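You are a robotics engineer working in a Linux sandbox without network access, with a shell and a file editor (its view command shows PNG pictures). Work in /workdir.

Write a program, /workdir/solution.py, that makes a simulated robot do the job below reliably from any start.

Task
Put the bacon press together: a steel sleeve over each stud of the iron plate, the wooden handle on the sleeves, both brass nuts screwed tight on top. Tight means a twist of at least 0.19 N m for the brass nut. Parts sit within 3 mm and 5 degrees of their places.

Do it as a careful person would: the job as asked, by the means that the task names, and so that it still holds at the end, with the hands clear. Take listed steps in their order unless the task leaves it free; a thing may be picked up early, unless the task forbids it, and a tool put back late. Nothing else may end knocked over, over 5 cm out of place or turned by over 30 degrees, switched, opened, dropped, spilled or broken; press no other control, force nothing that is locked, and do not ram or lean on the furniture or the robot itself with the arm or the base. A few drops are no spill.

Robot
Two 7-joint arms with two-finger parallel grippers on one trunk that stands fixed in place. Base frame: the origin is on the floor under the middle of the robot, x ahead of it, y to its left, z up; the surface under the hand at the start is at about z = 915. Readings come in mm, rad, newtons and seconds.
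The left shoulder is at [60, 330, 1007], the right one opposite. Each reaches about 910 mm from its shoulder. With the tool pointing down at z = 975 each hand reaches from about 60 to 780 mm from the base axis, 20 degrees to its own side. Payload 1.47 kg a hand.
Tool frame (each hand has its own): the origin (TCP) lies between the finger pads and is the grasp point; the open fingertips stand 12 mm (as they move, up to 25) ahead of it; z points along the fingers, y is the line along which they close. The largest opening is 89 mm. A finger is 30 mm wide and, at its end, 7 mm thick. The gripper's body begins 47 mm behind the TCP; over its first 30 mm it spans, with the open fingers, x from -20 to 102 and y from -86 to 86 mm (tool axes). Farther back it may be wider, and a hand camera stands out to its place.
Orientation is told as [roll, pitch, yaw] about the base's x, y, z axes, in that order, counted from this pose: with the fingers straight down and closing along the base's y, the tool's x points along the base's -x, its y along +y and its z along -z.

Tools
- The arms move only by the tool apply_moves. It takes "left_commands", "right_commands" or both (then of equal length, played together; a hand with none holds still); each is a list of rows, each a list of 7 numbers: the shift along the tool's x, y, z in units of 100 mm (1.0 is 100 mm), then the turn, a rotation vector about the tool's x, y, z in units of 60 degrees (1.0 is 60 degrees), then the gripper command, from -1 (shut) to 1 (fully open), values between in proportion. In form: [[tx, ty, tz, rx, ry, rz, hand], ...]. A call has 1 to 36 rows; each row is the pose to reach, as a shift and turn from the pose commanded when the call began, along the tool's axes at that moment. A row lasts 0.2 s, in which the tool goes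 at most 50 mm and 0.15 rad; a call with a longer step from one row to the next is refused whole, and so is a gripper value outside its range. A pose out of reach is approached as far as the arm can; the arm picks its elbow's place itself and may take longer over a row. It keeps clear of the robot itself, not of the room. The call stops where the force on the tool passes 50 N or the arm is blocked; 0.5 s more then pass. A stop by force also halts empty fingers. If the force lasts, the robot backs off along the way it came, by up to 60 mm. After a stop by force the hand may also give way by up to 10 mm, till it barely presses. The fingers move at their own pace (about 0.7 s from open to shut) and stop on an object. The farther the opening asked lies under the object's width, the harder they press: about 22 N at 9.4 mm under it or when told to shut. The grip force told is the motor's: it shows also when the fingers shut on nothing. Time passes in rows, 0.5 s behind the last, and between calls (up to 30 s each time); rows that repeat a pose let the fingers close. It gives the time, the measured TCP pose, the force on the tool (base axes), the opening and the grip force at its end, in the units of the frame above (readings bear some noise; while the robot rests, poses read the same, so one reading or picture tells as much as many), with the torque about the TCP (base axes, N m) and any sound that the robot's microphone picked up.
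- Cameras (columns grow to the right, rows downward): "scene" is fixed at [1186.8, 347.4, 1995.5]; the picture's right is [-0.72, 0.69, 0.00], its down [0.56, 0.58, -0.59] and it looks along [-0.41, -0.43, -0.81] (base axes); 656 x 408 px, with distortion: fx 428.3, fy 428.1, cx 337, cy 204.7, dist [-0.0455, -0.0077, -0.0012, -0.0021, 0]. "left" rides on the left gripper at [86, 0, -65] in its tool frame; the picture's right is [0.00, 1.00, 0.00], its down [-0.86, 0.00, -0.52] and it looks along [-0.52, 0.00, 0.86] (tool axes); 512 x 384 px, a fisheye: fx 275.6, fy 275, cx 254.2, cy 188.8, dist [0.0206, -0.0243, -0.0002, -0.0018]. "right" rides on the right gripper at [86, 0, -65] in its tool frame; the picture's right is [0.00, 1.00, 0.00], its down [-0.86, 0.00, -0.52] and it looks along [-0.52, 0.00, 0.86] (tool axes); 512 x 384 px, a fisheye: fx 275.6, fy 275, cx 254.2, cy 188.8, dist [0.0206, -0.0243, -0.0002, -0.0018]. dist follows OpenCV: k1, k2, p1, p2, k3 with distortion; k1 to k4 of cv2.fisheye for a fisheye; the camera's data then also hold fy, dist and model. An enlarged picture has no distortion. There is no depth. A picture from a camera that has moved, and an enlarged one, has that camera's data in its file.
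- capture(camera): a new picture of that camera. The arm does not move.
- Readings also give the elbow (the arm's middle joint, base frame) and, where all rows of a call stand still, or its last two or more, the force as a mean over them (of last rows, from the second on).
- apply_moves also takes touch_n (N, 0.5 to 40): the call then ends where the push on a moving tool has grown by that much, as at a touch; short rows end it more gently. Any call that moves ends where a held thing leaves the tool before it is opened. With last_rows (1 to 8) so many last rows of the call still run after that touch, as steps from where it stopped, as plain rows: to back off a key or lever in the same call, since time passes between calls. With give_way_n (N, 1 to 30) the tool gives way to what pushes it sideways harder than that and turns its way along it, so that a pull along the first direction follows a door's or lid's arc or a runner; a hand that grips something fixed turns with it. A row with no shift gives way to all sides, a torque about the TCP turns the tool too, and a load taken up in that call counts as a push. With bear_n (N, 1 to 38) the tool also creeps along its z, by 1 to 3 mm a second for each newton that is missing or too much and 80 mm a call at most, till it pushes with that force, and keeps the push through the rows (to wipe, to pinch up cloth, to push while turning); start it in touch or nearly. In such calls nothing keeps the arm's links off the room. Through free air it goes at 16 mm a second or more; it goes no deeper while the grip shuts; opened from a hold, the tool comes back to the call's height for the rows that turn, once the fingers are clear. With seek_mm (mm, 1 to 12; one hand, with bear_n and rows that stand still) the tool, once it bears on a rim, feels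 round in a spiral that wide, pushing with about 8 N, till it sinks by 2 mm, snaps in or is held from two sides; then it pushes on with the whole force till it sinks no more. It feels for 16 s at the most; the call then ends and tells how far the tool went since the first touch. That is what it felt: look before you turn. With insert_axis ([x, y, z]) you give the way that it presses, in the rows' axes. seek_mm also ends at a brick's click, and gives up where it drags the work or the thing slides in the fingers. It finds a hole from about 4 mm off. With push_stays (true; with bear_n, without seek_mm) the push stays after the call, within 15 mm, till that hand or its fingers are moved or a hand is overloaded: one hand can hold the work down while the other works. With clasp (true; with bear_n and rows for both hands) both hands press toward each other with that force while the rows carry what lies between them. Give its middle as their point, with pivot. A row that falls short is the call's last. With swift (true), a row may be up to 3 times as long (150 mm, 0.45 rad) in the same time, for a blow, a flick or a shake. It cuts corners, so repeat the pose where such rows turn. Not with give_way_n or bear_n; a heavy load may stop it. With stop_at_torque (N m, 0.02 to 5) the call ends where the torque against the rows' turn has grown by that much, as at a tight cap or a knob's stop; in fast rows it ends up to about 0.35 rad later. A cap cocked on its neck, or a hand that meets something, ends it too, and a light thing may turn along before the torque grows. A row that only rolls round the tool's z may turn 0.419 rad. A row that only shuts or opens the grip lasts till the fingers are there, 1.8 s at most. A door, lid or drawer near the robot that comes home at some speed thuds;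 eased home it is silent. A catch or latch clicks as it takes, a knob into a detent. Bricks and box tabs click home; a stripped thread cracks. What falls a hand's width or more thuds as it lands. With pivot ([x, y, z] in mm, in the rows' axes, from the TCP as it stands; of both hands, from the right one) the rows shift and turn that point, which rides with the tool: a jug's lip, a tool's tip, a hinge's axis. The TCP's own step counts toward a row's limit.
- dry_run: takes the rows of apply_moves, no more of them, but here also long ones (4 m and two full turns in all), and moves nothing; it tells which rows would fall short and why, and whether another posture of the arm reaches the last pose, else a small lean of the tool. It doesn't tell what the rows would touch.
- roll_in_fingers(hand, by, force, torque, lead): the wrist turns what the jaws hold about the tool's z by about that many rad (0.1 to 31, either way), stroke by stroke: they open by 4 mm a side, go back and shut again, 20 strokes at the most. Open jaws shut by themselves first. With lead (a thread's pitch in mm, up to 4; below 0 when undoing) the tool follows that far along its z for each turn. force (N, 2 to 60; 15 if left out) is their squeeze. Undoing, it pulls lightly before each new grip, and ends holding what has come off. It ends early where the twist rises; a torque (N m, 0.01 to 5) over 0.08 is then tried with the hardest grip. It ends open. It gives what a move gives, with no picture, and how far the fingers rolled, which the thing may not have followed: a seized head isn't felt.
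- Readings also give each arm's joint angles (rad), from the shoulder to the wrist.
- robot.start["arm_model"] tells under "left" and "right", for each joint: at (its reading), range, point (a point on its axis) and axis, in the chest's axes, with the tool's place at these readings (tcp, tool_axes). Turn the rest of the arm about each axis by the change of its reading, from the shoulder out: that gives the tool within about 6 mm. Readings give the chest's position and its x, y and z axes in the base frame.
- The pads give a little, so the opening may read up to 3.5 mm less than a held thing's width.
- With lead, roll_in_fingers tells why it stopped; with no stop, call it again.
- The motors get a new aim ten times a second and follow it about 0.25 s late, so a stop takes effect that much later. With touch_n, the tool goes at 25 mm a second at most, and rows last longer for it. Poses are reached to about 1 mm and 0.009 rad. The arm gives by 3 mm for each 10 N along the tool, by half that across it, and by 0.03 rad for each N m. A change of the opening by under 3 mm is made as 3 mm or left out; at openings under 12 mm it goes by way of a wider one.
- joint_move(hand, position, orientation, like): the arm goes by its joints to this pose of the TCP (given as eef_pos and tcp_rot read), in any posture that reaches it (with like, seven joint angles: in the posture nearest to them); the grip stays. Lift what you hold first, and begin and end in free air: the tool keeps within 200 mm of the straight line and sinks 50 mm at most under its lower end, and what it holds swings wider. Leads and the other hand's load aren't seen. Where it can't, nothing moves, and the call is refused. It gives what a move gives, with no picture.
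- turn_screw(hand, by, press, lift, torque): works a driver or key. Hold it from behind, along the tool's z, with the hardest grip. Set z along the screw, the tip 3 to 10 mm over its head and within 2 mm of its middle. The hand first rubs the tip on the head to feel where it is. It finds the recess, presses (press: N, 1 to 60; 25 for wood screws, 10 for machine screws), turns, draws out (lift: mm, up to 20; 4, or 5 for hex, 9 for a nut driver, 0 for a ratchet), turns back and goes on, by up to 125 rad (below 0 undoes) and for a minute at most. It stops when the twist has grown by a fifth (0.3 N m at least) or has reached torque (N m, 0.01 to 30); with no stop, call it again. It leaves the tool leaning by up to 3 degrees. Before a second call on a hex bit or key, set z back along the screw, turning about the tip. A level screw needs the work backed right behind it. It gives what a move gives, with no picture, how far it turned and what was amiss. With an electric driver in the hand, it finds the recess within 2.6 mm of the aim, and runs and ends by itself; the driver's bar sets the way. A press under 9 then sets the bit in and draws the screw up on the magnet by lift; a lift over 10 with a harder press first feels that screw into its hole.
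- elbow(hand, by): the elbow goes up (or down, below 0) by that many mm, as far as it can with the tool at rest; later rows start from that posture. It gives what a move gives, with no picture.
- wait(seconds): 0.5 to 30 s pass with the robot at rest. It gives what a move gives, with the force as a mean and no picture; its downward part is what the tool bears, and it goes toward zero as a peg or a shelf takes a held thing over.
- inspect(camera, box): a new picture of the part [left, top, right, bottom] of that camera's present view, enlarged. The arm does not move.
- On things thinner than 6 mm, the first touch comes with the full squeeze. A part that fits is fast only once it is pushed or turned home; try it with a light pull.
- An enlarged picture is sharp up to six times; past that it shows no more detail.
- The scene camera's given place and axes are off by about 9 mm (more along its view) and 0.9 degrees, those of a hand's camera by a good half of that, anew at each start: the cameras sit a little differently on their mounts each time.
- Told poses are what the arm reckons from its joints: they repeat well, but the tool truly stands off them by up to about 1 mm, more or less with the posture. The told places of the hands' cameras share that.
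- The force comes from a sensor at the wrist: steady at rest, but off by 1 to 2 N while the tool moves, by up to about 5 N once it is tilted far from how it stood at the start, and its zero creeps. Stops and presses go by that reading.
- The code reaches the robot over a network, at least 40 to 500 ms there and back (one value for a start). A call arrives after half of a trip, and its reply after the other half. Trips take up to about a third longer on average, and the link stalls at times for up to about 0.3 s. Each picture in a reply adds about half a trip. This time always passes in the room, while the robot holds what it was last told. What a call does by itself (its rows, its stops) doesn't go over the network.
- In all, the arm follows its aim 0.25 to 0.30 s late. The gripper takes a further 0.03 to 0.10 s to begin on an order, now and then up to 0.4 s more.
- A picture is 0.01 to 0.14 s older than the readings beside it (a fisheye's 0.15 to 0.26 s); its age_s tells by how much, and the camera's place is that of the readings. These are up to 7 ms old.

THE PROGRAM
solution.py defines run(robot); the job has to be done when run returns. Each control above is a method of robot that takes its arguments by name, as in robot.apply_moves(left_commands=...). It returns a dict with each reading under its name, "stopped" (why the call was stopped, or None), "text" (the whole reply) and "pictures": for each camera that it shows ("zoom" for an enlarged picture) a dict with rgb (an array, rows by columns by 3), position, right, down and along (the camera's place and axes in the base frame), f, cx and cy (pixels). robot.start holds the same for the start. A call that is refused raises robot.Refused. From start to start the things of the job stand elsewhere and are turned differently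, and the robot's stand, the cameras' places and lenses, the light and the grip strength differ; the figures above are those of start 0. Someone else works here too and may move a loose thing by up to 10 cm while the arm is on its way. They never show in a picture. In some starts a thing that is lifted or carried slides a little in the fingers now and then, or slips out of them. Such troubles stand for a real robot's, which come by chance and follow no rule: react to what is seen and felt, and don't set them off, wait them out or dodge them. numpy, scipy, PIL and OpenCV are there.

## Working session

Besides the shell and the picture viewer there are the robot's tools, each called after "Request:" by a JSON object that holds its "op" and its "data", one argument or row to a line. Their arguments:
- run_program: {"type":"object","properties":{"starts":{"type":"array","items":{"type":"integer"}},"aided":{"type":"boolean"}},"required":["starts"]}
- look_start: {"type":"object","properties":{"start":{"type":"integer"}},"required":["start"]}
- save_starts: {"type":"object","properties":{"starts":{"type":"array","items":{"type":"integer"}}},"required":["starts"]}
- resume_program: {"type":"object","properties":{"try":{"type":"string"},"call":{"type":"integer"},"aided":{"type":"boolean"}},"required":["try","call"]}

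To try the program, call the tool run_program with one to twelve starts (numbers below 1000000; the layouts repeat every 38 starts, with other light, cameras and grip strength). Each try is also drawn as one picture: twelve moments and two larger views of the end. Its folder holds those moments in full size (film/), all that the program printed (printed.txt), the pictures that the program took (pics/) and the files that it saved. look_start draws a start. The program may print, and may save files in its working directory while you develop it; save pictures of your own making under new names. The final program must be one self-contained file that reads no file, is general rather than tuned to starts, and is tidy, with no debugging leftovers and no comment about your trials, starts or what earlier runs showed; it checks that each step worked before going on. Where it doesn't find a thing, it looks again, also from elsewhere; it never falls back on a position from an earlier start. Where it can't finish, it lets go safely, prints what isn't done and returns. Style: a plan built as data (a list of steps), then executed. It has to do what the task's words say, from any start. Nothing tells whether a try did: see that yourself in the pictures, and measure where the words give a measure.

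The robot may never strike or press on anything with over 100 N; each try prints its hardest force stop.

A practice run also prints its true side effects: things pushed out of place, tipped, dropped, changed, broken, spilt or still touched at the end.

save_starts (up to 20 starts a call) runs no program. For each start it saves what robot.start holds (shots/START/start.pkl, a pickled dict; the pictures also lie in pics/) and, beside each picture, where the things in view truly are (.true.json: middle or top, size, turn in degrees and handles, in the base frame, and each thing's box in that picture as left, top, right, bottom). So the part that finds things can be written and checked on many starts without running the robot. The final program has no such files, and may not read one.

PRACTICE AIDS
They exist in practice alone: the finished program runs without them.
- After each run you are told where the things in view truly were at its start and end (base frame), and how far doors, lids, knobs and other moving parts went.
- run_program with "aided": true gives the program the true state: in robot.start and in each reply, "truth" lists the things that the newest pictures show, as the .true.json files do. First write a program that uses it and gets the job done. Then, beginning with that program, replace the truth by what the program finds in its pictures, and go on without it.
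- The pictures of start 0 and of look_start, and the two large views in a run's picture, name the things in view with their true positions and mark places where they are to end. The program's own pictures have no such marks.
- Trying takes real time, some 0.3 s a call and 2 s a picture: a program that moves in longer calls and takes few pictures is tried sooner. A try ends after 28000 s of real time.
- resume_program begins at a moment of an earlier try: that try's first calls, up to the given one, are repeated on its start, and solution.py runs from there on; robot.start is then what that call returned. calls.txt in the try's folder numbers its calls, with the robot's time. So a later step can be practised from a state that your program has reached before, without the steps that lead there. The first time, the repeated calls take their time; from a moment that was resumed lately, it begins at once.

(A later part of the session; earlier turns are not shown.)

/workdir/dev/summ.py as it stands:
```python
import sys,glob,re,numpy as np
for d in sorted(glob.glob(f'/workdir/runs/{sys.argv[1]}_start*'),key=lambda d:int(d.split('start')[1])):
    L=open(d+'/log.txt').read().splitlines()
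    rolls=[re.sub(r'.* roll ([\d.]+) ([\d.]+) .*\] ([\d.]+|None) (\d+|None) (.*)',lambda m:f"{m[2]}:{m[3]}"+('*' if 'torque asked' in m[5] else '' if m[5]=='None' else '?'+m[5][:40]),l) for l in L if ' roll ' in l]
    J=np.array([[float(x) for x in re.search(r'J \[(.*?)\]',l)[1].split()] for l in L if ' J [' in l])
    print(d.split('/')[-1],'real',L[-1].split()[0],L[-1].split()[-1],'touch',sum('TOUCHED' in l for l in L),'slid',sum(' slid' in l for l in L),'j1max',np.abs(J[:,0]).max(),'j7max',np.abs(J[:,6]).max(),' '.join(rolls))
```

```bash
cd /workdir; python dev/summ.py 028; grep -n -A400 'second stud' runs/028_start43/log.txt | cut -c1-260 | grep -v 'ready' | head -150
```

```text
028_start41 real 1596 34.82 touch 0 slid 1 j1max 1.26 j7max 2.76 0.36:12.01 0.36:12.01 0.36:12.01 0.36:7.0 0.26:0.02* 0.36:12.01 0.36:12.01 0.36:12.01 0.36:7.0 0.26:0.17*
028_start42 real 2012 90.03 touch 0 slid 0 j1max 1.21 j7max 2.77 0.36:12.01 0.36:12.01 0.36:12.01 0.36:7.0 0.26:0.02* 0.36:12.01 0.36:12.01 0.36:12.01 0.36:7.0 0.26:0.0*
028_start43 real 2692 486.47 touch 0 slid 0 j1max 1.88 j7max 2.85 
028_start47 real 1744 101.26 touch 0 slid 2 j1max 1.06 j7max 2.77 0.36:12.01 0.36:12.01 0.36:12.01 0.36:6.21* 0.36:12.01 0.36:12.01 0.36:12.01 0.36:7.0 0.26:0.02*
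028_start49 real 1535 71.07 touch 0 slid 1 j1max 0.92 j7max 2.76 0.36:12.01 0.36:12.01 0.36:12.01 0.36:2.57* 0.36:12.01 0.36:12.01 0.36:12.01 0.36:3.23*
028_start50 real 1760 56.67 touch 1 slid 1 j1max 1.29 j7max 2.76 0.36:12.01 0.36:12.01 0.36:12.01 0.36:7.0 0.26:0.02* 0.36:12.01 0.36:12.01 0.36:12.01 0.36:6.6 0.26:0.02*
028_start53 real 1665 40.43 touch 0 slid 3 j1max 1.12 j7max 2.76 0.36:12.01 0.36:12.01 0.36:12.01 0.36:6.46* 0.36:12.01 0.36:12.01 0.36:12.01 0.36:7.0 0.26:0.02*
028_start54 real 1694 85.97 touch 0 slid 2 j1max 1.21 j7max 2.76 0.36:12.01 0.36:12.01 0.36:12.01 0.36:7.0 0.26:3.67* 0.36:12.01 0.36:12.01 0.36:12.01 0.36:7.0 0.26:0.3*
028_start55 real 1681 60.41 touch 0 slid 2 j1max 1.1 j7max 2.68 0.36:12.01 0.36:12.01 0.36:12.01 0.36:2.93?it turns too hard, or the strokes slip,  0.26:1.55* 0.36:12.01 0.36:12.01 0.36:12.01 0.36:7.0 0.26:1.17*
028_start58 real 3943 104.67 touch 0 slid 1 j1max 1.07 j7max 2.93 0.36:12.01 0.36:12.01 0.36:12.01 0.36:7.0 0.26:4.0 0.26:6.0 0.23:7.0* 0.36:12.01 0.36:12.01 0.36:12.01 0.36:7.0 0.26:4.0 0.26:6.0 0.23:11.54 0.36:12.01 0.36:12.01 0.36:12.01 0.36:7.0 0.26:4.0 0.26:6.0 0.23:6.46 0.36:6.41?it turns too hard, or the strokes slip,  0.36:9.37 0.36:12.01 0.36:7.0 0.26:4.0 0.26:6.0 0.23:5.99*
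028_start60 real 1651 73.83 touch 0 slid 0 j1max 0.94 j7max 2.76 0.36:12.01 0.36:12.01 0.36:12.01 0.36:2.15* 0.36:12.01 0.36:12.01 0.36:12.01 0.36:2.77*
028_start63 real 1657 47.96 touch 0 slid 1 j1max 1.06 j7max 2.69 0.36:12.01 0.36:12.01 0.36:12.01 0.36:7.0 0.26:0.02* 0.36:12.01 0.36:12.01 0.36:12.01 0.36:6.46*
110: 523 == put a sleeve over the second stud
111- 523 choose sleeve cost 1.2 right [670.07 -64.24 933.  ] tool [   0   10 -165] held [-1.65  0.   23.53] open 36 -> [ 567.79 -144.34  944.  ] [   0    0 -166] tool [   0   10 -166]
112- 527    mv r 8 {} [ 389.9 -190.1 1170.4] w 36.7 0.1 F [-0.4  0.2 -0.4] T [ 0.   -0.04  0.  ] J [ 0.26 -0.35  0.1   1.8   0.04  1.69 -0.22] None
114- 534    mv r 12 {} [ 654.6  -68.1 1038.2] w 36.7 0.1 F [ 0.  -0.2 -0.1] T [0.04 0.   0.01] J [ 0.43  0.47  0.    1.25 -0.03  1.24  0.17] None
115- 536  hover [674.34 -66.43 934.54] [0 0 0] 1.6 0.98 ('TRUE', array([ 1.34, -0.43,  1.54]), 0, 112.0)
116- 537    mv r 2 {} [ 657.9  -71.1 1038.3] w 36.7 0.1 F [-0.3 -0.3 -0.2] T [ 0.05 -0.03  0.01] J [ 0.42  0.48 -0.    1.24 -0.03  1.24  0.17] None
117- 550    mv r 35 {'touch_n': 4.0} [670.7 -67.1 956.4] w 36.7 0.0 F [-0.3 -0.1 -0.2] T [ 0.03 -0.04  0.  ] J [ 0.41  0.56  0.    1.35 -0.03  1.07  0.17] None
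118- 554    mv r 5 {} [670.7 -67.1 956.4] w 17.7 22.0 F [-0.3 -0.1 -0.3] T [ 0.03 -0.04  0.01] J [ 0.41  0.56  0.    1.35 -0.03  1.07  0.17] None
119- 556  gripped [-0.31 -0.16 -0.05] 1.69 1.12 in hand [-0.85  0.36 23.45]
120- 561    mv r 7 {} [ 670.9  -67.2 1047.7] w 0.0 18.3 F [-0.1  0.  -0.5] T [ 0.01 -0.03  0.  ] J [ 0.41  0.56  0.01  1.08 -0.03  1.33  0.16] stopped in row 7 (right hand): the held thing left the tool; the commanded pose is now the measured one
121: 561 PRINT put a sleeve over the second stud: the sleeve slipped out of the right hand
122- 564    mv r 5 {} [ 670.9  -67.3 1047.7] w 46.1 0.1 F [-0.2  0.  -0.4] T [ 0.01 -0.04  0.01] J [ 0.41  0.56  0.01  1.08 -0.03  1.33  0.16] None
123- 568    mv r 10 {} [ 389.8 -190.  1169.9] w 46.4 0.1 F [ 0.   0.  -0.2] T [0.01 0.   0.  ] J [ 0.39 -0.49  0.02  1.97 -0.01  1.5   0.15] None
125- 575    mv r 8 {} [ 249.  -419.7 1170.2] w 46.1 0.0 F [ 0.   0.2 -0.1] T [-0.02  0.01  0.  ] J [ 0.28 -0.89 -0.3   2.08 -0.25  1.92 -1.57] None
126- 580    mv l 8 {} [ 390.03  188.75 1169.9 ] w 0.0 17.1 F [ 0.1  0.1 -0.1] T [-0.02  0.02  0.  ] J [ 0.39 -0.34  0.01  1.79  0.    1.69 -1.17] None
128- 587    mv l 14 {} [ 389.33  190.55 1190.  ] w 0.0 17.7 F [-0.1  0.1  0.1] T [-0.01 -0.01  0.  ] J [ 0.63 -0.32 -0.17  1.71 -0.05  1.74 -2.69] None
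129- 590   plate [564.87 -99.39 919.  ] 2.37 2.03
130- 597   found handle [569.69 114.05 925.56] 1.93 1.37 [  4  -1 103] ('TRUE', array([-4.31,  1.05,  1.56]), 0, -78.0)
131- 602   found nut [451.91  81.9  919.89] 1.85 1.04 [0 0 0] ('TRUE', array([-1.09, -0.1 , -2.11]), 0, 163.0)
132- 605   found nut [ 398.91 -108.84  916.14] 2.11 1.32 [0 0 0] ('TRUE', array([-1.09, -3.84, -5.86]), 0, 125.0)
133- 608   seat sleeve [ 564.03 -152.04  941.13] 0.38 -0.18 ('TRUE', array([  0.03, -97.04,  -2.87]), 0, -65.0)
134- 611   specks [(array([346., 231.]), 0.8, -0.02, False), (array([672., -35.]), 1.05, 0.7, False), (array([433., 259.]), 0.74, 0.03, False)]
135- 621   found sleeve [680.46 -39.62 917.74] 1.44 0.81 [-131   90    0] ('TRUE', array([ 2.46, -2.62, -5.26]), 90, -138.0)
136- 621 survey [('plate', array([564.87, -99.39, 919.  ]), 2.37, True), ('handle', array([568.8 , 114.31, 926.67]), 1.93, False), ('nut', array([450.77,  82.74, 922.5 ]), 1.85, True), ('nut', array([ 397.14, -103.22,  922.5 ]), 2.11, True), ('sleeve', array([
137- 621 choose sleeve cost 16.9 right [673.46 -35.34 924.  ] tool [  0 -20 -49] held [-1.  0. 24.] open 36 -> [430.     0.   934.48] [  0 -12 -90] tool [  0  58 -90]
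138- 627    mv l 2 {} [ 390.03  190.45 1170.  ] w 0.0 18.1 F [ 0.1 -0.3 -0.2] T [0.05 0.02 0.01] J [ 0.63 -0.34 -0.17  1.79 -0.06  1.69 -2.68] None
140- 636    mv l 8 {} [ 249.83  420.45 1169.8 ] w 0.0 17.6 F [-0.3 -0.2 -0.1] T [ 0.02 -0.05  0.  ] J [ 0.27 -0.88 -0.3   2.08 -0.24  1.91 -1.58] None
141- 640    mv r 8 {} [ 390.4 -189.8 1168.6] w 46.1 0.1 F [-0.1 -0.2 -0.3] T [ 0.04 -0.01 -0.01] J [ 0.4  -0.34  0.01  1.8   0.    1.68 -1.17] None
143- 647    mv r 10 {} [ 645.1   -3.6 1038.9] w 36.0 0.2 F [-0.2 -0.2 -0.2] T [ 0.01 -0.04  0.03] J [ 0.58  0.77  0.12  0.78 -0.42  1.58 -1.63] None
144- 651  hover [678.62 -36.85 922.71] [-132   90    0] 1.62 0.97 ('TRUE', array([ 0.62,  0.15, -0.29]), 90, -138.0)
145- 655    mv r 2 {} [ 649.1   -3.6 1039.5] w 36.0 0.1 F [-0.2 -0.2 -0.4] T [ 0.   -0.04  0.02] J [ 0.59  0.79  0.11  0.74 -0.43  1.59 -1.65] None
146- 666    mv r 36 {'touch_n': 4.0} [671.5 -29.5 946.2] w 36.0 0.1 F [-0.2 -0.2 -0.5] T [ 0.01 -0.04  0.03] J [ 0.51  0.74  0.11  1.08 -0.44  1.29 -1.6 ] None
147- 671    mv r 5 {} [671.6 -29.6 946.2] w 16.8 21.7 F [-0.4 -0.5 -0.2] T [ 0.01 -0.06  0.03] J [ 0.5   0.74  0.11  1.08 -0.45  1.29 -1.6 ] None
148- 675    mv r 7 {} [ 671.8  -30.1 1037.1] w 16.8 21.8 F [-0.2 -0.3 -0.7] T [ 0.02 -0.02  0.03] J [ 0.54  0.82  0.11  0.69 -0.43  1.58 -1.71] None
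149- 684    mv r 15 {} [ 429.9  -19.9 1038.8] w 16.3 21.7 F [ 0.4 -0.2 -0.5] T [ 0.12 -0.03  0.07] J [ 0.11 -0.23  0.23  2.34  1.25  1.05 -1.93] None
150- 694    mv r 17 {'touch_n': 5.0} [428.7 -19.3 961.5] w 16.3 22.2 F [-0.2  0.3  0.1] T [ 0.01 -0.08  0.01] J [ 0.13 -0.1   0.24  2.41  1.37  0.95 -2.14] None
151- 701    mv r 21 {'touch_n': 3.5} [429.8 -20.1 949.7] w 16.3 22.0 F [ 0.2 -0.1  0.4] T [ 0.14 -0.06  0.03] J [ 0.14 -0.07  0.24  2.42  1.39  0.94 -2.18] stopped in row 16 (right hand): the force on the tool changed by as much as was asked; the commanded pos
152- 701  set down [ 0.16 -0.2   2.09]
153- 704    mv r 5 {} [429.8 -20.  949.7] w 36.0 0.1 F [ 0.2 -0.1 -0.1] T [ 0.13 -0.04  0.05] J [ 0.14 -0.07  0.24  2.42  1.39  0.94 -2.18] None
154- 710    mv r 18 {} [ 430.4 -158.  1036.2] w 36.0 0.1 F [ 0.  -0.2 -0.2] T [ 0.13 -0.06  0.02] J [-0.05 -0.29 -0.01  2.38  1.05  1.34 -2.06] None
155- 712    mv r 5 {} [ 390.4 -190.2 1170.2] w 36.0 0.1 F [-0.1 -0.5  0.1] T [ 0.12 -0.06  0.  ] J [-0.08 -0.48 -0.1   2.2   0.94  1.63 -1.79] None
157- 719    mv r 8 {} [ 250.5 -420.5 1169.5] w 36.0 0.1 F [ 0.3 -0.4  0. ] T [ 0.07  0.03 -0.01] J [ 0.28 -0.89 -0.31  2.08 -0.25  1.91 -1.57] None
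158- 723    mv l 8 {} [ 390.13  188.75 1169.4 ] w 0.0 18.4 F [ 0.   0.  -0.2] T [-0.01  0.    0.01] J [ 0.38 -0.34  0.02  1.8   0.01  1.68 -1.17] None
160- 728    mv l 14 {} [ 390.23  190.15 1190.2 ] w 0.0 18.0 F [-0.2  0.2 -0.6] T [-0.02 -0.03  0.01] J [ 0.62 -0.31 -0.16  1.71 -0.05  1.75 -2.68] None
161- 731   plate [565.14 -99.41 919.  ] 2.32 1.97
162- 737   found handle [569.9  114.21 925.27] 1.94 1.41 [  3  -1 103] ('TRUE', array([-4.1 ,  1.21,  1.27]), 0, -78.0)
163- 742   found nut [451.82  81.84 919.63] 1.86 1.1 [0 0 0] ('TRUE', array([-1.18, -0.16, -2.37]), 0, 163.0)
164- 744   found nut [ 399.21 -110.4   914.07] 2.14 1.32 [0 0 0] ('TRUE', array([-0.79, -5.4 , -7.93]), 0, 125.0)
165- 746   seat sleeve [ 554.8  -139.73  952.11] 0.33 -0.18 ('TRUE', array([ -9.2 , -84.73,   8.11]), 0, -65.0)
166- 749   specks [(array([426.,  -0.]), 1.05, 0.56, True), (array([385., 269.]), 0.64, 0.02, False), (array([433., 259.]), 0.71, 0.0, False)]
167- 755   found sleeve [428.06  -1.67 929.87] 1.85 1.07 [0 0 0] ('TRUE', array([-0.94, -0.67, -3.13]), 180, -113.0)
168- 755 survey [('plate', array([565.14, -99.41, 919.  ]), 2.32, True), ('handle', array([569.05, 114.45, 926.32]), 1.94, False), ('nut', array([450.57,  82.76, 922.5 ]), 1.86, True), ('nut', array([ 396.91, -103.  ,  922.5 ]), 2.14, True), ('sleeve', array([
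169- 755 choose sleeve cost 0.5 right [426.87   0.19 933.  ] tool [   0    0 -165] held [ 0.   0.  23.5] open 36 -> [ 568.15 -144.31  944.  ] [  0   0 174] tool [  0   0 174]
170- 757    mv l 2 {} [ 389.33  189.35 1170.4 ] w 0.0 18.0 F [ 0.   0.1 -0.2] T [-0.02  0.    0.  ] J [ 0.62 -0.34 -0.16  1.79 -0.06  1.69 -2.68] None
172- 764    mv l 8 {} [ 249.43  419.85 1169.7 ] w 0.0 17.9 F [ 0.  -0.5 -0.2] T [0.07 0.   0.01] J [ 0.28 -0.88 -0.3   2.08 -0.25  1.91 -1.58] None
173- 767    mv r 8 {} [ 390.  -189.2 1170.2] w 36.0 0.1 F [ 0.1  0.1 -0.2] T [-0.01  0.01 -0.01] J [ 0.4  -0.34  0.01  1.8   0.    1.69 -1.16] None
175- 773    mv r 12 {} [ 426.9    0.9 1035.6] w 36.0 0.0 F [-0.2 -0.1 -0.3] T [ 0.02 -0.05 -0.01] J [ 0.42  0.05  0.33  1.78 -0.02  1.31  0.48] None
176- 775  hover [431.93  -1.21 936.35] [0 0 0] 1.8 1.07 ('TRUE', array([ 2.93, -0.21,  3.35]), 180, -113.0)
177- 777    mv r 2 {} [ 430.7   -1.3 1035.5] w 36.0 0.1 F [ 0.  -0.5 -0.5] T [ 0.08 -0.01  0.  ] J [ 0.41  0.05  0.32  1.79 -0.02  1.3   0.48] None
178- 787    mv r 33 {'touch_n': 4.0} [429.7  -2.2 956. ] w 36.0 0.0 F [-0.2 -0.2 -0.5] T [ 0.03 -0.04 -0.01] J [ 0.41  0.1   0.32  1.96 -0.04  1.09  0.5 ] None
179- 791    mv r 5 {} [429.7  -2.2 956.3] w 17.7 22.1 F [0.1 0.  0.1] T [0.02 0.   0.  ] J [ 0.41  0.1   0.32  1.96 -0.04  1.09  0.49] None
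180- 792  gripped [-0.35  0.8   0.  ] 1.76 1.14 in hand [ 0.14  0.3  23.39]
181- 796    mv r 7 {} [ 429.6   -2.3 1034.1] w 0.0 17.5 F [-0.2  0.2  0. ] T [ 0.   -0.03  0.  ] J [ 0.41  0.05  0.33  1.79 -0.02  1.3   0.47] stopped in row 6 (right hand): the held thing left the tool; the commanded pose is now the measured one
182: 796 PRINT put a sleeve over the second stud: the sleeve slipped out of the right hand
183- 799    mv r 5 {} [ 429.7   -2.3 1034. ] w 45.6 0.1 F [-0.2  0.2 -0.4] T [-0.02 -0.03  0.  ] J [ 0.41  0.05  0.33  1.79 -0.02  1.3   0.47] None
184- 802    mv r 7 {} [ 388.8 -190.5 1170. ] w 45.6 0.1 F [-0.2  0.  -0.5] T [ 0.01 -0.03 -0.01] J [ 0.27 -0.35  0.1   1.8   0.04  1.69  0.1 ] None
186- 809    mv r 8 {} [ 248.7 -419.3 1170.4] w 45.6 0.1 F [ 0.   0.2 -0.4] T [-0.02 -0.01  0.  ] J [ 0.28 -0.89 -0.3   2.08 -0.25  1.92 -1.57] None
187- 813    mv l 8 {} [ 389.53  189.65 1169.6 ] w 0.0 18.2 F [-0.2 -0.1  0. ] T [ 0.03 -0.02  0.01] J [ 0.39 -0.34  0.01  1.79  0.    1.69 -1.17] None
189- 819    mv l 14 {} [ 390.63  189.95 1190.3 ] w 0.0 17.9 F [-0.3 -0.1 -0.6] T [ 0.02 -0.04  0.  ] J [ 0.63 -0.32 -0.17  1.71 -0.06  1.75 -2.68] None
190- 821   plate [564.83 -99.67 919.  ] 2.39 2.06
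191- 827   found handle [573.06 113.29 922.29] 1.86 1.43 [  0   0 102] ('TRUE', array([-0.94,  0.29, -1.71]), 0, -78.0)
192- 832   found nut [452.14  81.62 919.38] 1.83 1.1 [0 0 0] ('TRUE', array([-0.86, -0.38, -2.62]), 0, 163.0)
193- 835   found nut [ 400.02 -112.89  911.72] 2.11 1.36 [0 0 0] ('TRUE', array([  0.02,  -7.89, -10.28]), 0, 125.0)
194- 837   seat sleeve [ 566.48 -155.09  937.64] 0.31 -0.25 ('TRUE', array([   2.48, -100.09,   -6.36]), 0, -65.0)
195- 841   specks [(array([353., 238.]), 0.82, -0.09, False), (array([584., -17.]), 0.51, -0.01, False), (array([402.,  38.]), 0.93, 0.42, False), (array([402.,  38.]), 0.92, 0.47, False), (array([394., 260.]), 0.72, -0.02, False), (array([ 523., -161.]), 0.66
196- 851   found sleeve [402.81  38.89 925.29] 1.54 0.73 [-116   90    0] ('TRUE', array([-2.19,  1.89,  2.29]), 90, -154.0)
197- 851 survey [('plate', array([564.83, -99.67, 919.  ]), 2.39, True), ('handle', array([571.68, 113.68, 924.  ]), 1.86, True), ('nut', array([450.77,  82.62, 922.5 ]), 1.83, True), ('nut', array([ 397.07, -103.4 ,  922.5 ]), 2.11, True), ('sleeve', array([4
198- 851 choose sleeve cost 13.5 left [403.19  38.3  924.  ] tool [  0 -14 116] held [-1.   0.  22.5] open 36 -> [400.   -30.   934.48] [  0 -12 120] tool [  0  64 120]
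199- 856    mv l 2 {} [ 389.03  190.25 1169.7 ] w 0.0 17.4 F [ 0.1 -0.4 -0.4] T [0.06 0.02 0.01] J [ 0.63 -0.35 -0.17  1.8  -0.06  1.69 -2.68] None
201- 866    mv l 7 {} [ 415.03   11.05 1038.7 ] w 36.0 0.0 F [-0.4  0.1 -0.8] T [ 0.02 -0.04  0.  ] J [ 0.52  0.2   0.3   1.56 -0.13  1.61 -0.3 ] None
202- 868  hover [404.27  37.73 923.13] [-115   90    0] 1.71 1.05 ('TRUE', array([-0.73,  0.73,  0.13]), 90, -154.0)
203- 871    mv l 2 {} [ 417.93   10.55 1038.5 ] w 36.0 0.0 F [-0.5 -0.1 -0.4] T [ 0.04 -0.05 -0.02] J [ 0.52  0.21  0.3   1.55 -0.14  1.61 -0.31] None
204- 881    mv l 36 {'touch_n': 4.0} [406.43  30.85 945.8 ] w 36.0 0.1 F [-0.1 -0.1 -0.6] T [ 0.03 -0.01  0.  ] J [ 0.49  0.18  0.29  1.87 -0.14  1.35 -0.3 ] None
205- 884    mv l 5 {} [406.93  31.15 946.2 ] w 16.8 22.1 F [ 0.  -0.5 -0.2] T [0.06 0.   0.  ] J [ 0.49  0.18  0.29  1.86 -0.13  1.35 -0.3 ] None
206- 888    mv l 7 {} [ 406.83   31.25 1037.  ] w 16.8 22.0 F [-0.5 -0.1 -1. ] T [ 0.04 -0.07 -0.01] J [ 0.49  0.14  0.29  1.65 -0.12  1.59 -0.33] None
207- 895    mv l 12 {} [ 389.43  -12.65 1035.7 ] w 16.3 21.9 F [-0.5 -0.1 -0.6] T [ 0.   -0.02  0.09] J [ 1.07 -0.41 -0.2   2.51  2.08  0.13 -2.22] None
208- 902    mv l 17 {'touch_n': 5.0} [389.73 -12.65 959.3 ] w 16.3 22.3 F [-0.3 -0.4 -0.1] T [0.08 0.03 0.09] J [ 0.88 -0.25 -0.1   2.57  2.42  0.36 -2.6 ] None
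209- 908    mv l 21 {'touch_n': 3.5} [389.93 -12.85 945.6 ] w 16.3 21.7 F [-0.4 -0.5  1. ] T [ 0.05 -0.01  0.1 ] J [ 0.86 -0.22 -0.1   2.59  2.47  0.41 -2.66] stopped in row 19 (left hand): the force on the tool changed by as much as was asked; the commanded p
210- 908  set down [ 0.46 -0.31  0.26]
211- 911    mv l 5 {} [389.93 -12.85 945.6 ] w 36.0 0.0 F [-0.5 -0.4  0.4] T [0.08 0.01 0.1 ] J [ 0.86 -0.22 -0.1   2.59  2.47  0.41 -2.66] None
212- 917    mv l 22 {} [ 297.43  147.75 1035.  ] w 36.0 0.0 F [-0.5 -0.3 -0.4] T [-0.02 -0.04  0.1 ] J [ 1.56 -1.47 -0.49  2.87  2.09 -0.69 -2.52] None
213- 919    mv l 6 {} [ 389.63  189.25 1169.8 ] w 36.0 0.1 F [-0.5 -0.3 -0.1] T [ 0.   -0.02  0.1 ] J [ 1.88 -1.36 -0.58  2.22  2.16 -1.04 -2.85] None
215- 929    mv l 14 {} [ 389.83  189.85 1189.9 ] w 0.0 18.1 F [-0.1 -0.3 -0.5] T [0.05 0.   0.01] J [ 0.65 -0.33 -0.18  1.72 -0.06  1.74 -2.67] None
216- 932   plate [564.58 -99.2  919.  ] 2.33 1.98
217- 939   found handle [572.41 113.33 922.45] 1.94 1.41 [  4   0 102] ('TRUE', array([-1.59,  0.33, -1.55]), 0, -78.0)
218- 944   found nut [451.75  81.82 919.97] 1.88 1.1 [0 0 0] ('TRUE', array([-1.25, -0.18, -2.03]), 0, 163.0)
219- 946   found nut [ 399.44 -111.12  913.59] 2.08 1.37 [0 0 0] ('TRUE', array([-0.56, -6.12, -8.41]), 0, 125.0)
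220- 948   seat sleeve [ 557.84 -144.86  947.93] 0.31 -0.22 ('TRUE', array([ -6.16, -89.86,   3.93]), 0, -65.0)
221- 952   specks [(array([396., -28.]), 1.1, 0.72, True), (array([385., 268.]), 0.62, -0.04, False), (array([323., 196.]), 0.53, 0.11, True), (array([445., 267.]), 0.59, -0.06, False), (array([433., 259.]), 0.59, 0.01, False), (array([578., -12.]), 0.77, -0.0
222- 958   found sleeve [398.42 -29.88 930.32] 1.7 0.99 [0 0 0] ('TRUE', array([-1.58,  0.12, -2.68]), 0, -173.0)
223- 958 survey [('plate', array([564.58, -99.2 , 919.  ]), 2.33, True), ('handle', array([570.32, 113.92, 925.03]), 1.94, False), ('nut', array([450.64,  82.64, 922.5 ]), 1.88, True), ('nut', array([ 396.97, -103.27,  922.5 ]), 2.08, True), ('sleeve', array([
224- 958 choose sleeve cost 0.5 right [397.64 -28.04 933.  ] tool [   0    0 -165] held [ 0.   0.  23.5] open 36 -> [ 567.69 -144.09  944.  ] [  0   0 174] tool [  0   0 174]
225- 961    mv l 2 {} [ 389.63  190.45 1170.4 ] w 0.0 17.5 F [ 0.  -0.1 -0.2] T [0.03 0.02 0.  ] J [ 0.65 -0.35 -0.18  1.8  -0.06  1.68 -2.67] None
227- 967    mv l 8 {} [ 249.13  420.95 1170.4 ] w 0.0 18.3 F [ 0.3 -0.1 -0.1] T [0.03 0.04 0.  ] J [ 0.28 -0.89 -0.31  2.08 -0.25  1.91 -1.58] None
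228- 970    mv r 8 {} [ 389.8 -189.2 1169.5] w 45.6 0.1 F [ 0.2  0.1 -0.2] T [-0.02  0.01 -0.01] J [ 0.39 -0.34  0.01  1.8   0.    1.68 -1.17] None
230- 975    mv r 12 {} [ 397.4  -28.7 1034.5] w 35.5 0.0 F [ 0.   0.2 -0.4] T [-0.02 -0.02  0.01] J [ 0.35 -0.1   0.36  1.95  0.04  1.29  0.44] None
231- 977  hover [401.18 -29.89 933.59] [0 0 0] 1.87 1.27 ('TRUE', array([1.18, 0.11, 0.59]), 0, -173.0)
232- 979    mv r 2 {} [ 401.3  -30.1 1035.9] w 35.5 0.0 F [ 0.3  0.1 -0.3] T [-0.02  0.03 -0.01] J [ 0.35 -0.09  0.36  1.94  0.03  1.29  0.44] None
233- 988    mv r 33 {'touch_n': 4.0} [400.7 -29.8 956.2] w 35.5 0.2 F [-0.2 -0.4 -0.6] T [ 0.07 -0.04 -0.01] J [ 0.35 -0.04  0.37  2.12  0.02  1.06  0.45] None
234- 991    mv r 5 {} [400.6 -29.8 956.2] w 17.7 22.5 F [-0.1 -0.3 -0.5] T [ 0.06 -0.04  0.  ] J [ 0.35 -0.04  0.37  2.12  0.02  1.06  0.45] None
235- 993  gripped [-0.37  0.15  0.  ] 1.78 1.16 in hand [-0.2   0.34 23.11]
236- 998    mv r 7 {} [ 400.8  -29.9 1047.3] w 0.0 18.1 F [-0.1 -0.3 -0.2] T [ 0.05 -0.03 -0.01] J [ 0.35 -0.09  0.36  1.91  0.03  1.32  0.44] stopped in row 7 (right hand): the held thing left the tool; the commanded pose is now the measured one
237: 998 PRINT put a sleeve over the second stud: the sleeve slipped out of the right hand
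238-1000 HEARD heard: thud
239-1000    mv r 5 {} [ 400.8  -29.8 1047.1] w 46.1 0.2 F [ 0.  -0.4 -0.4] T [ 0.06 -0.02 -0.01] J [ 0.35 -0.09  0.36  1.91  0.03  1.32  0.44] None
240-1004    mv r 7 {} [ 389.9 -190.1 1170.3] w 46.1 0.1 F [-0.1  0.1  0. ] T [ 0.   -0.02  0.  ] J [ 0.23 -0.35  0.13  1.8   0.04  1.69  0.1 ] None
242-1013    mv r 8 {} [ 248.7 -420.1 1170. ] w 46.1 0.1 F [-0.1  0.1 -0.1] T [-0.01 -0.02 -0.01] J [ 0.31 -0.9  -0.32  2.08 -0.26  1.92 -1.55] None
243-1018    mv l 8 {} [ 390.63  189.25 1170.1 ] w 0.0 18.1 F [-0.2 -0.2 -0.3] T [ 0.03 -0.02  0.  ] J [ 0.4  -0.33  0.01  1.79  0.    1.68 -1.17] None
245-1026    mv l 14 {} [ 390.03  190.25 1190.6 ] w 0.0 17.6 F [-0.1 -0.1 -0.5] T [0.02 0.   0.01] J [ 0.63 -0.32 -0.17  1.71 -0.05  1.75 -2.68] None
246-1029   plate [564.49 -98.85 919.  ] 2.39 2.0
247-1036   found handle [569.85 114.23 925.05] 1.95 1.37 [  4  -1 103] ('TRUE', array([-4.15,  1.23,  1.05]), 0, -78.0)
248-1044   found nut [452.12  81.93 919.  ] 1.89 1.15 [0 0 0] ('TRUE', array([-0.88, -0.07, -3.  ]), 0, 163.0)
249-1048   found nut [ 399.08 -109.93  914.42] 2.11 1.37 [0 0 0] ('TRUE', array([-0.92, -4.93, -7.58]), 0, 125.0)
250-1050   seat sleeve [ 565.4  -153.93  938.35] 0.32 -0.23 ('TRUE', array([  1.4 , -98.93,  -5.65]), 0, -65.0)
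251-1054   specks [(array([344., 231.]), 0.58, 0.0, False), (array([385., 268.]), 0.67, -0.04, False), (array([434., 260.]), 0.7, -0.01, False), (array([578., -12.]), 0.84, -0.02, False)]
252-1066   found sleeve [343.56 230.6  924.56] 0.96 -0.03 [-90  90   0] ('TRUE', array([-220.44,  285.6 ,  -19.44]), 0, -65.0)
253-1077   found sleeve [580.22 -11.86 946.68] 0.89 0.07 [  0 -67  71] ('TRUE', array([16.22, 43.14,  2.68]), 0, -65.0)
254-1084    mv l 2 {} [ 389.83  189.95 1169.6 ] w 0.0 17.8 F [-0.3  0.1 -0.4] T [-0.01 -0.03  0.  ] J [ 0.63 -0.34 -0.17  1.79 -0.06  1.69 -2.68] None
256-1094    mv l 8 {} [ 249.73  420.35 1170.2 ] w 0.0 17.8 F [ 0.2 -0.1 -0.5] T [0.02 0.03 0.01] J [ 0.27 -0.88 -0.3   2.08 -0.24  1.91 -1.58] None
257-1098    mv r 8 {} [ 390.8 -189.6 1169.4] w 46.1 0.0 F [-0.1 -0.2 -0.4] T [ 0.05 -0.04  0.  ] J [ 0.43 -0.34 -0.02  1.8  -0.01  1.68 -1.16] None
259-1106    mv r 14 {} [ 390.1 -189.7 1189.6] w 0.0 17.0 F [0.2 0.3 0.1] T [-0.04  0.02 -0.01] J [ 0.67 -0.33 -0.2   1.72 -0.07  1.75 -2.67] None
260-1113   specks [(array([515., -42.]), 0.71, -0.01, False), (array([ 533., -169.]), 0.56, -0.02, False), (array([515., -42.]), 0.7, -0.02, False), (array([ 314., -176.]), 0.68, -0.05, False), (array([353., 217.]), 1.13, -0.11, False), (array([353.,  90.]), 0
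261-1124   found sleeve [ 355.6  -555.79  896.46] 0.8 -0.01 [-177   90    0] ('TRUE', array([-208.4 , -500.79,  -47.54]), 0, -65.0)
262-1134   found sleeve [515.   -42.03 930.7 ] 1.03 -0.01 [-94  90   0] ('TRUE', array([-49.  ,  12.97, -13.3 ]), 0, -65.0)
263-1145   found sleeve [513.64 -42.78 932.9 ] 1.02 0.03 [-94  90   0] ('TRUE', array([-50.36,  12.22, -11.1 ]), 0, -65.0)
264-1157   found sleeve [ 522.48 -171.59  943.53] 0.76 -0.04 [-94  90   0] ('TRUE', array([ -41.52, -116.59,   -0.47]), 0, -65.0)
265-1168   found sleeve [352.31  84.64 937.  ] 0.72 -0.02 [-3 90  0] ('TRUE', array([-211.69,  139.64,   -7.  ]), 0, -65.0)
266-1179   found sleeve [356.5  231.95 914.76] 1.19 0.25 [-3 90  0] ('TRUE', array([-207.5 ,  286.95,  -29.24]), 0, -65.0)
267-1186    mv r 2 {} [ 390.  -189.9 1170.2] w 0.0 17.1 F [-0.2 -0.1 -0.5] T [ 0.02 -0.04  0.01] J [ 0.67 -0.35 -0.2   1.8  -0.07  1.69 -2.67] None
269-1197    mv r 8 {} [ 251.  -421.1 1169.4] w 0.0 16.6 F [0.5 0.3 0. ] T [-0.02  0.06  0.  ] J [ 0.29 -0.89 -0.31  2.08 -0.26  1.92 -1.57] None
270-1201    mv l 8 {} [ 390.73  189.35 1169.5 ] w 0.0 17.9 F [-0.1  0.  -0.1] T [0.   0.01 0.  ] J [ 0.39 -0.34  0.01  1.79  0.01  1.68 -1.18] None
272-1210    mv l 13 {} [ 569.73  170.85 1169.  ] w 0.0 18.0 F [ 0.1  0.  -0.5] T [0.   0.05 0.01] J [ 0.35  0.32 -0.07  1.03  0.02  1.79 -2.76] None
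273-1213   seat sleeve [ 557.82 -139.24  954.66] 0.4 -0.15 ('TRUE', array([ -6.18, -84.24,  10.66]), 0, -65.0)
274-1218   specks [(array([ 532., -162.]), 1.02, -0.07, False), (array([ 596., -160.]), 0.68, -0.0, False), (array([592., -18.]), 0.82, -0.1, False), (array([525., -35.]), 0.93, -0.07, False), (array([ 529., -107.]), 1.03, -0.03, False), (array([ 531., -136.])
275-1230   found sleeve [ 590.25 -149.5   941.3 ] 1.02 0.19 [-5 90  0] ('TRUE', array([ 26.25, -94.5 ,  -2.7 ]), 0, -65.0)
276-1241   found sleeve [ 528.46 -105.05  933.64] 1.32 0.09 [-5 90  0] ('TRUE', array([-35.54, -50.05, -10.36]), 0, -65.0)
277-1253   found sleeve [ 530.02 -124.83  928.25] 1.25 0.01 [-5 90  0] ('TRUE', array([-33.98, -69.83, -15.75]), 0, -65.0)
278-1263   found sleeve [523.95 -36.28 936.18] 1.01 -0.01 [-5 90  0] ('TRUE', array([-40.05,  18.72,  -7.82]), 0, -65.0)
279-1273   found sleeve [ 532.61 -167.92  928.29] 0.99 0.08 [-177   90    0] ('TRUE', array([ -31.39, -112.92,  -15.71]), 0, -65.0)
280-1284   found sleeve [583.16  -2.46 948.64] 0.82 -0.05 [-4 90  0] ('TRUE', array([19.16, 52.54,  4.64]), 0, -65.0)
```

View /workdir/runs/028_start43/film.png

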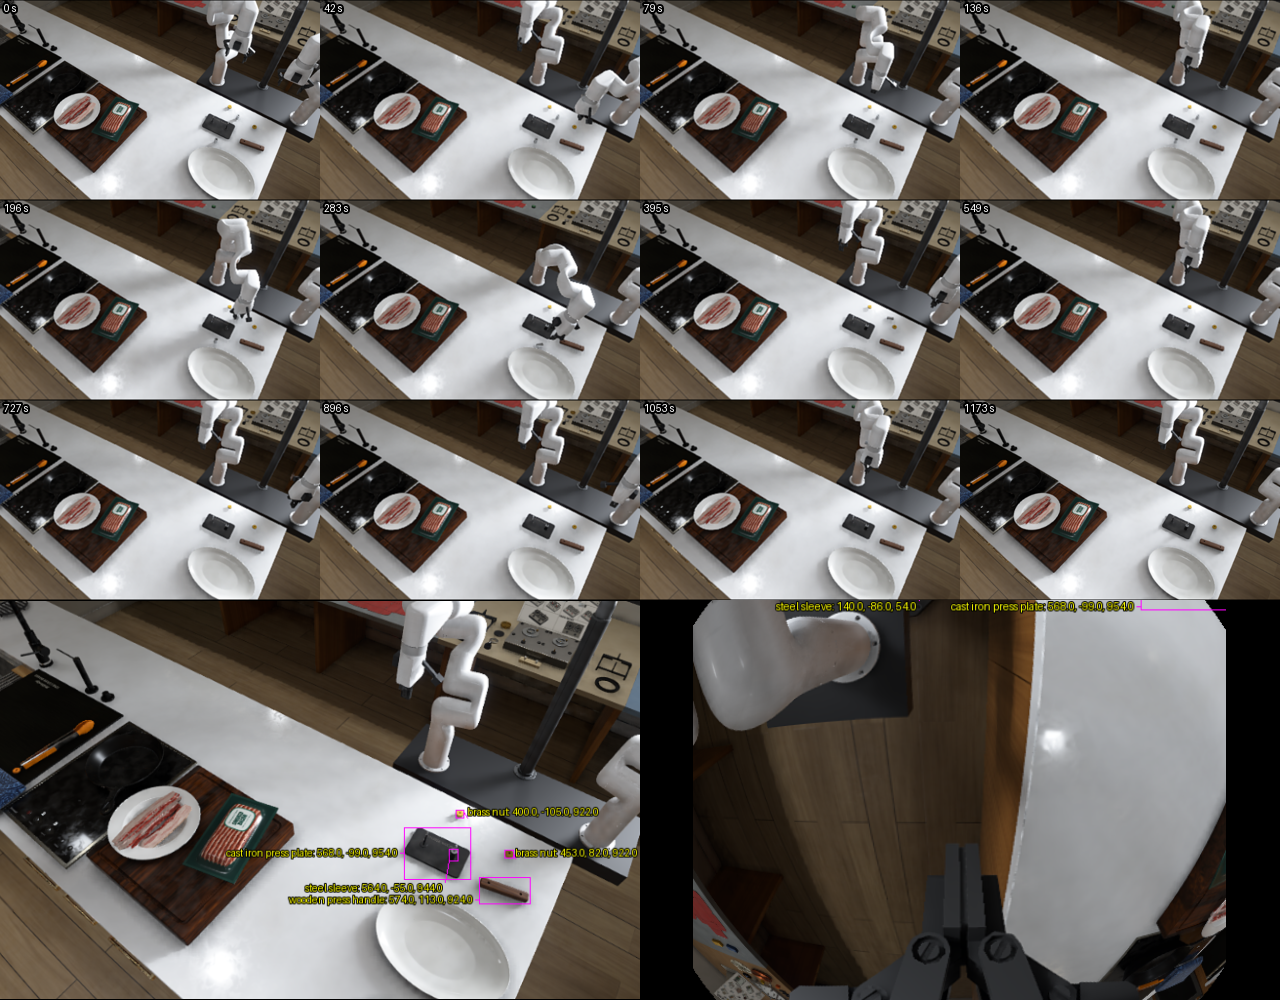

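```bash
cd /workdir; for d in runs/0{16,17,18,19,21,25,26,27,28}_*; do [ -f $d/log.txt ] && grep -B2 -H 'slipped out' $d/log.txt | grep 'left the tool\|slipped' | grep -v PRINT | sed 's/log.txt-//; s/F \[.*stopped/stopped/; s/the commanded.*//' | cut -c6-170; done; grep -c . /dev/null; echo; grep -A200 'screw the first' runs/028_start58/log.txt | grep -v ' mv \|ready' | cut -c1-330 | head -90
```

```text
018_start10/ 845    mv r 6 {} [ 394.4 -239.3 1008.4] w 0.0 stopped in row 4 (right hand): the held thing left the tool; 
019_start13/ 275    mv l 7 {} [ 622.51   64.99 1022.8 ] w 0.0 stopped in row 5 (left hand): the held thing left the tool; 
019_start3/ 436    mv l 13 {} [ 578.93   95.34 1036.8 ] w 0.0 stopped in row 7 (left hand): the held thing left the tool; 
021_start0/ 486    mv l 7 {} [ 430.07  186.86 1018.9 ] w 0.0 17.0 stopped in row 6 (left hand): the held thing left the tool; 
021_start8/ 846    mv r 7 {} [ 565.31 -173.7  1010.8 ] w 0.0 22.7 stopped in row 5 (right hand): the held thing left the tool; 
025_start12/ 944    mv l 7 {} [ 570.57  255.26 1033.9 ] w 0.0 22.4 stopped in row 7 (left hand): the held thing left the tool; 
025_start12/1055    mv l 20 {} [ 535.17  194.16 1034.4 ] w 0.0 22.5 stopped in row 9 (left hand): the held thing left the tool; 
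025_start3/ 603    mv r 7 {} [ 483.61 -141.07 1044.6 ] w 0.0 22.8 stopped in row 6 (right hand): the held thing left the tool; 
025_start7/ 811    mv l 14 {} [ 526.39  184.75 1047.2 ] w 0.0 22.5 stopped in row 4 (left hand): the held thing left the tool; 
026_start23/ 554    mv l 6 {} [ 580.89   54.37 1031.4 ] w 0.0 22.7 stopped in row 5 (left hand): the held thing left the tool; 
026_start23/1001    mv l 6 {} [ 562.19   74.27 1030.7 ] w 0.0 22.5 stopped in row 5 (left hand): the held thing left the tool; 
026_start25/ 581    mv r 7 {} [ 579.83   62.45 1027.  ] w 0.0 22.7 stopped in row 6 (right hand): the held thing left the tool; 
026_start26/1102    mv l 7 {} [ 478.66   90.67 1011.7 ] w 0.0 20.8 stopped in row 5 (left hand): the held thing left the tool; 
027_start13/ 913    mv r 7 {} [ 378.42  -59.57 1036.9 ] w 0.0 23.0 stopped in row 7 (right hand): the held thing left the tool; 
027_start13/1898    mv l 7 {} [ 501.51  266.   1019.9 ] w 0.0 22.7 stopped in row 5 (left hand): the held thing left the tool; 
028_start43/ 561    mv r 7 {} [ 670.9  -67.2 1047.7] w 0.0 18.3 stopped in row 7 (right hand): the held thing left the tool; 
028_start43/ 796    mv r 7 {} [ 429.6   -2.3 1034.1] w 0.0 17.5 stopped in row 6 (right hand): the held thing left the tool; 
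028_start43/ 998    mv r 7 {} [ 400.8  -29.9 1047.3] w 0.0 18.1 stopped in row 7 (right hand): the held thing left the tool; 
028_start55/ 560    mv l 7 {} [ 421.57  234.69 1019.5 ] w 0.0 17.6 stopped in row 6 (left hand): the held thing left the tool; 
0

 912 == screw the first nut tight
 921  nut [607.48  -6.03 993.75] 1.58 1.13 ('TRUE', array([ 0.48, -0.03,  0.75]), 0, -5.0)
1000  roll 12.0 0.36 [-0.32 -0.13 16.25] [0.007, 0.0, 1.099] 12.01 5 None
1002  nut [607.33  -5.44 991.47] 2.21 1.74 ('TRUE', array([ 1.33, -0.44,  0.47]), 0, 26.0)
1114  roll 12.0 0.36 [ 0.02  0.18 16.83] [0.0, -0.003, 1.656] 12.01 5 None
1117  nut [607.47  -5.44 989.56] 2.12 1.67 ('TRUE', array([ 0.47, -0.44, -0.44]), 0, 57.0)
1216  roll 12.0 0.36 [ 0.19 -0.72 19.24] [-0.005, 0.0, 2.224] 12.01 5 None
1218  nut [607.71  -5.87 987.67] 2.18 1.68 ('TRUE', array([ 0.71,  0.13, -0.33]), 0, 88.0)
1339  roll 7.0 0.36 [-0.05 -0.59 22.03] [-0.005, -0.014, 1.705] 7.0 8 None
1342  nut [607.55  -5.82 987.28] 2.01 1.47 ('TRUE', array([0.55, 0.18, 0.28]), 0, -28.0)
1408  roll 4.0 0.26 [-0.29 -0.44 24.02] [0.004, -0.007, 1.923] 4.0 4 None
1410  nut [607.26  -5.75 987.49] 1.95 1.28 ('TRUE', array([0.26, 0.25, 0.49]), 0, -29.0)
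1531  roll 6.0 0.26 [ 0.8  -1.21 21.91] [-0.007, -0.002, -0.946] 6.0 7 None
1533  nut [607.61  -6.48 987.53] 2.16 1.71 ('TRUE', array([ 0.61, -0.48,  0.53]), 0, -31.0)
1618  roll 12.0 0.23 [-0.25 -0.08 22.27] [0.0, -0.003, -1.883] 7.0 5 the twist at the wrist rose to the torque asked for
1627  nut [607.27  -6.91 986.73] 1.89 1.39 ('TRUE', array([ 1.27, -0.91, -0.27]), 0, -30.0)
1627 == screw the second nut tight
1638  nut [603.13 -97.11 993.27] 1.7 1.32 ('TRUE', array([ 1.13, -1.11,  0.27]), 0, 120.0)
1716  roll 12.0 0.36 [ 0.03 -0.05 14.93] [-0.005, -0.009, 0.971] 12.01 5 None
1718  nut [603.59 -96.67 991.48] 1.98 1.53 ('TRUE', array([ 1.59,  0.33, -0.52]), 0, 159.0)
1810  roll 12.0 0.36 [-0.23 -1.19 16.82] [0.002, -0.009, 1.538] 12.01 5 None
1812  nut [603.21 -96.8  989.52] 1.91 1.44 ('TRUE', array([ 1.21,  0.2 , -0.48]), 0, -167.0)
1909  roll 12.0 0.36 [-0.46 -0.16 19.98] [-0.007, -0.01, 2.106] 12.01 5 None
1911  nut [602.69 -96.79 987.81] 1.93 1.37 ('TRUE', array([ 0.69,  0.21, -0.19]), 0, -134.0)
1978  roll 7.0 0.36 [ 0.07  0.43 22.09] [-0.002, 0.004, 1.397] 7.0 3 None
1980  nut [602.75 -96.43 987.14] 1.79 1.29 ('TRUE', array([0.75, 0.57, 0.14]), 0, 98.0)
2035  roll 4.0 0.26 [ 0.01 -1.13 23.36] [-0.005, 0.005, 1.606] 4.0 4 None
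2037  nut [602.81 -96.69 986.92] 1.63 1.1 ('TRUE', array([ 0.81,  0.31, -0.08]), 0, 97.0)
2100  roll 6.0 0.26 [ 0.15 -0.87 23.78] [-0.005, 0.0, 1.895] 6.0 3 None
2101  nut [602.96 -97.38 987.36] 1.77 1.38 ('TRUE', array([ 0.96, -0.38,  0.36]), 0, 95.0)
2247  roll 12.0 0.23 [ 0.6  -0.38 21.74] [0.0, 0.0, -2.838] 11.54 9 None
2250  nut [603.09 -97.61 987.58] 2.37 1.91 ('TRUE', array([ 1.09, -0.61,  0.58]), 0, 92.0)
2250 PRINT screw the second nut tight: the nut does not come tight
2276   plate [599.47 -51.18 919.  ] 1.93 1.12
2276 survey [('plate', array([599.47, -51.18, 919.  ]), 1.93, True)] filled [('handle', 0), ('sleeve', 0), ('sleeve', 1), ('nut', 0), ('nut', 1)]
2296  nut [603.06 -97.87 987.42] 1.91 1.44 ('TRUE', array([ 1.06, -0.87,  0.42]), 0, 92.0)
2426  roll 12.0 0.36 [ 0.2   0.71 21.28] [0.0, -0.01, 0.989] 12.01 7 None
2428  nut [602.67 -97.48 987.66] 1.73 1.2 ('TRUE', array([ 0.67, -0.48,  0.66]), 0, 90.0)
2581  roll 12.0 0.36 [ 0.59 -0.98 20.94] [0.0, 0.004, 1.555] 12.01 6 None
2583  nut [603.41 -97.72 987.26] 1.75 1.24 ('TRUE', array([0.41, 0.28, 0.26]), 0, 89.0)
2712  roll 12.0 0.36 [ 0.15 -0.44 22.04] [-0.002, 0.005, 2.147] 12.01 5 None
2714  nut [603.38 -97.95 987.41] 1.9 1.3 ('TRUE', array([0.38, 0.05, 0.41]), 0, 88.0)
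2781  roll 7.0 0.36 [-0.52 -0.91 22.89] [-0.002, -0.003, 1.43] 7.0 3 None
2783  nut [603.01 -97.9  987.29] 1.73 1.29 ('TRUE', array([1.01, 0.1 , 0.29]), 0, 87.0)
2863  roll 4.0 0.26 [-0.25 -0.36 23.31] [-0.004, -0.003, 1.225] 4.0 4 None
2864  nut [602.83 -97.8  987.15] 1.7 1.26 ('TRUE', array([0.83, 0.2 , 0.15]), 0, 86.0)
2957  roll 6.0 0.26 [-0.07 -0.86 23.15] [-0.002, -0.009, 0.953] 6.0 5 None
2960  nut [602.87 -98.59 987.61] 1.81 1.34 ('TRUE', array([ 0.87, -0.59,  0.61]), 0, 86.0)
3085  roll 12.0 0.23 [-0.21 -0.07 21.49] [-0.002, 0.002, 0.667] 6.46 8 None
3087  nut [602.96 -98.46 987.37] 1.89 1.33 ('TRUE', array([ 0.96, -0.46,  0.37]), 0, 85.0)
3087 PRINT screw the second nut tight: the nut does not come tight
3115   plate [600.7  -52.36 919.  ] 1.89 1.09
3115 survey [('plate', array([600.7 , -52.36, 919.  ]), 1.89, True)] filled [('handle', 0), ('sleeve', 0), ('sleeve', 1), ('nut', 0), ('nut', 1)]
3132  nut [602.8  -98.94 987.4 ] 1.86 1.41 ('TRUE', array([ 0.8 , -0.94,  0.4 ]), 0, 85.0)
3232  roll 12.0 0.36 [-0.24  0.38 23.2 ] [-0.005, -0.009, 2.725] 6.41 7 it turns too hard, or the strokes slip, at about 0.34 N m
3234  nut [602.84 -98.93 987.4 ] 2.36 1.74 ('TRUE', array([ 0.84, -0.93,  0.4 ]), 0, 85.0)
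3373  roll 12.0 0.36 [ 0.12 -0.63 22.3 ] [-0.004, -0.009, 2.766] 9.37 10 None
3376  nut [602.34 -99.07 987.57] 2.41 1.82 ('TRUE', array([ 0.34, -0.07,  0.57]), 0, 85.0)
3501  roll 12.0 0.36 [-0.28 -0.29 21.63] [0.004, -0.007, -2.936] 12.01 6 None
3503  nut [601.71 -98.87 987.53] 2.47 2.02 ('TRUE', array([0.71, 0.13, 0.53]), 0, 83.0)
3613  roll 7.0 0.36 [ 0.35 -0.99 22.27] [-0.002, 0.003, 2.639] 7.0 7 None
3615  nut [602.19 -99.65 987.79] 2.45 1.88 ('TRUE', array([ 1.19, -0.65,  0.79]), 0, 83.0)
3687  roll 4.0 0.26 [-1.13  0.39 22.91] [-0.002, 0.007, 2.852] 4.0 4 None
3689  nut [601.84 -99.29 987.31] 2.43 1.92 ('TRUE', array([ 0.84, -0.29,  0.31]), 0, 83.0)
3808  roll 6.0 0.26 [ 0.42 -0.87 22.49] [0.002, -0.003, 2.073] 6.0 7 None
3810  nut [602.09 -99.62 987.27] 1.78 1.17 ('TRUE', array([ 1.09, -0.62,  0.27]), 0, 82.0)
3921  roll 12.0 0.23 [-0.73  0.26 22.63] [0.0, -0.003, -0.967] 5.99 6 the twist at the wrist rose to the torque asked for
3933  nut [601.99 -99.84 987.63] 1.98 1.56 ('TRUE', array([ 0.99, -0.84,  0.63]), 0, 82.0)
3933 == take the hands clear
3943 PRINT The press is assembled and both nuts are tight.
3943 cpu 104.67
```

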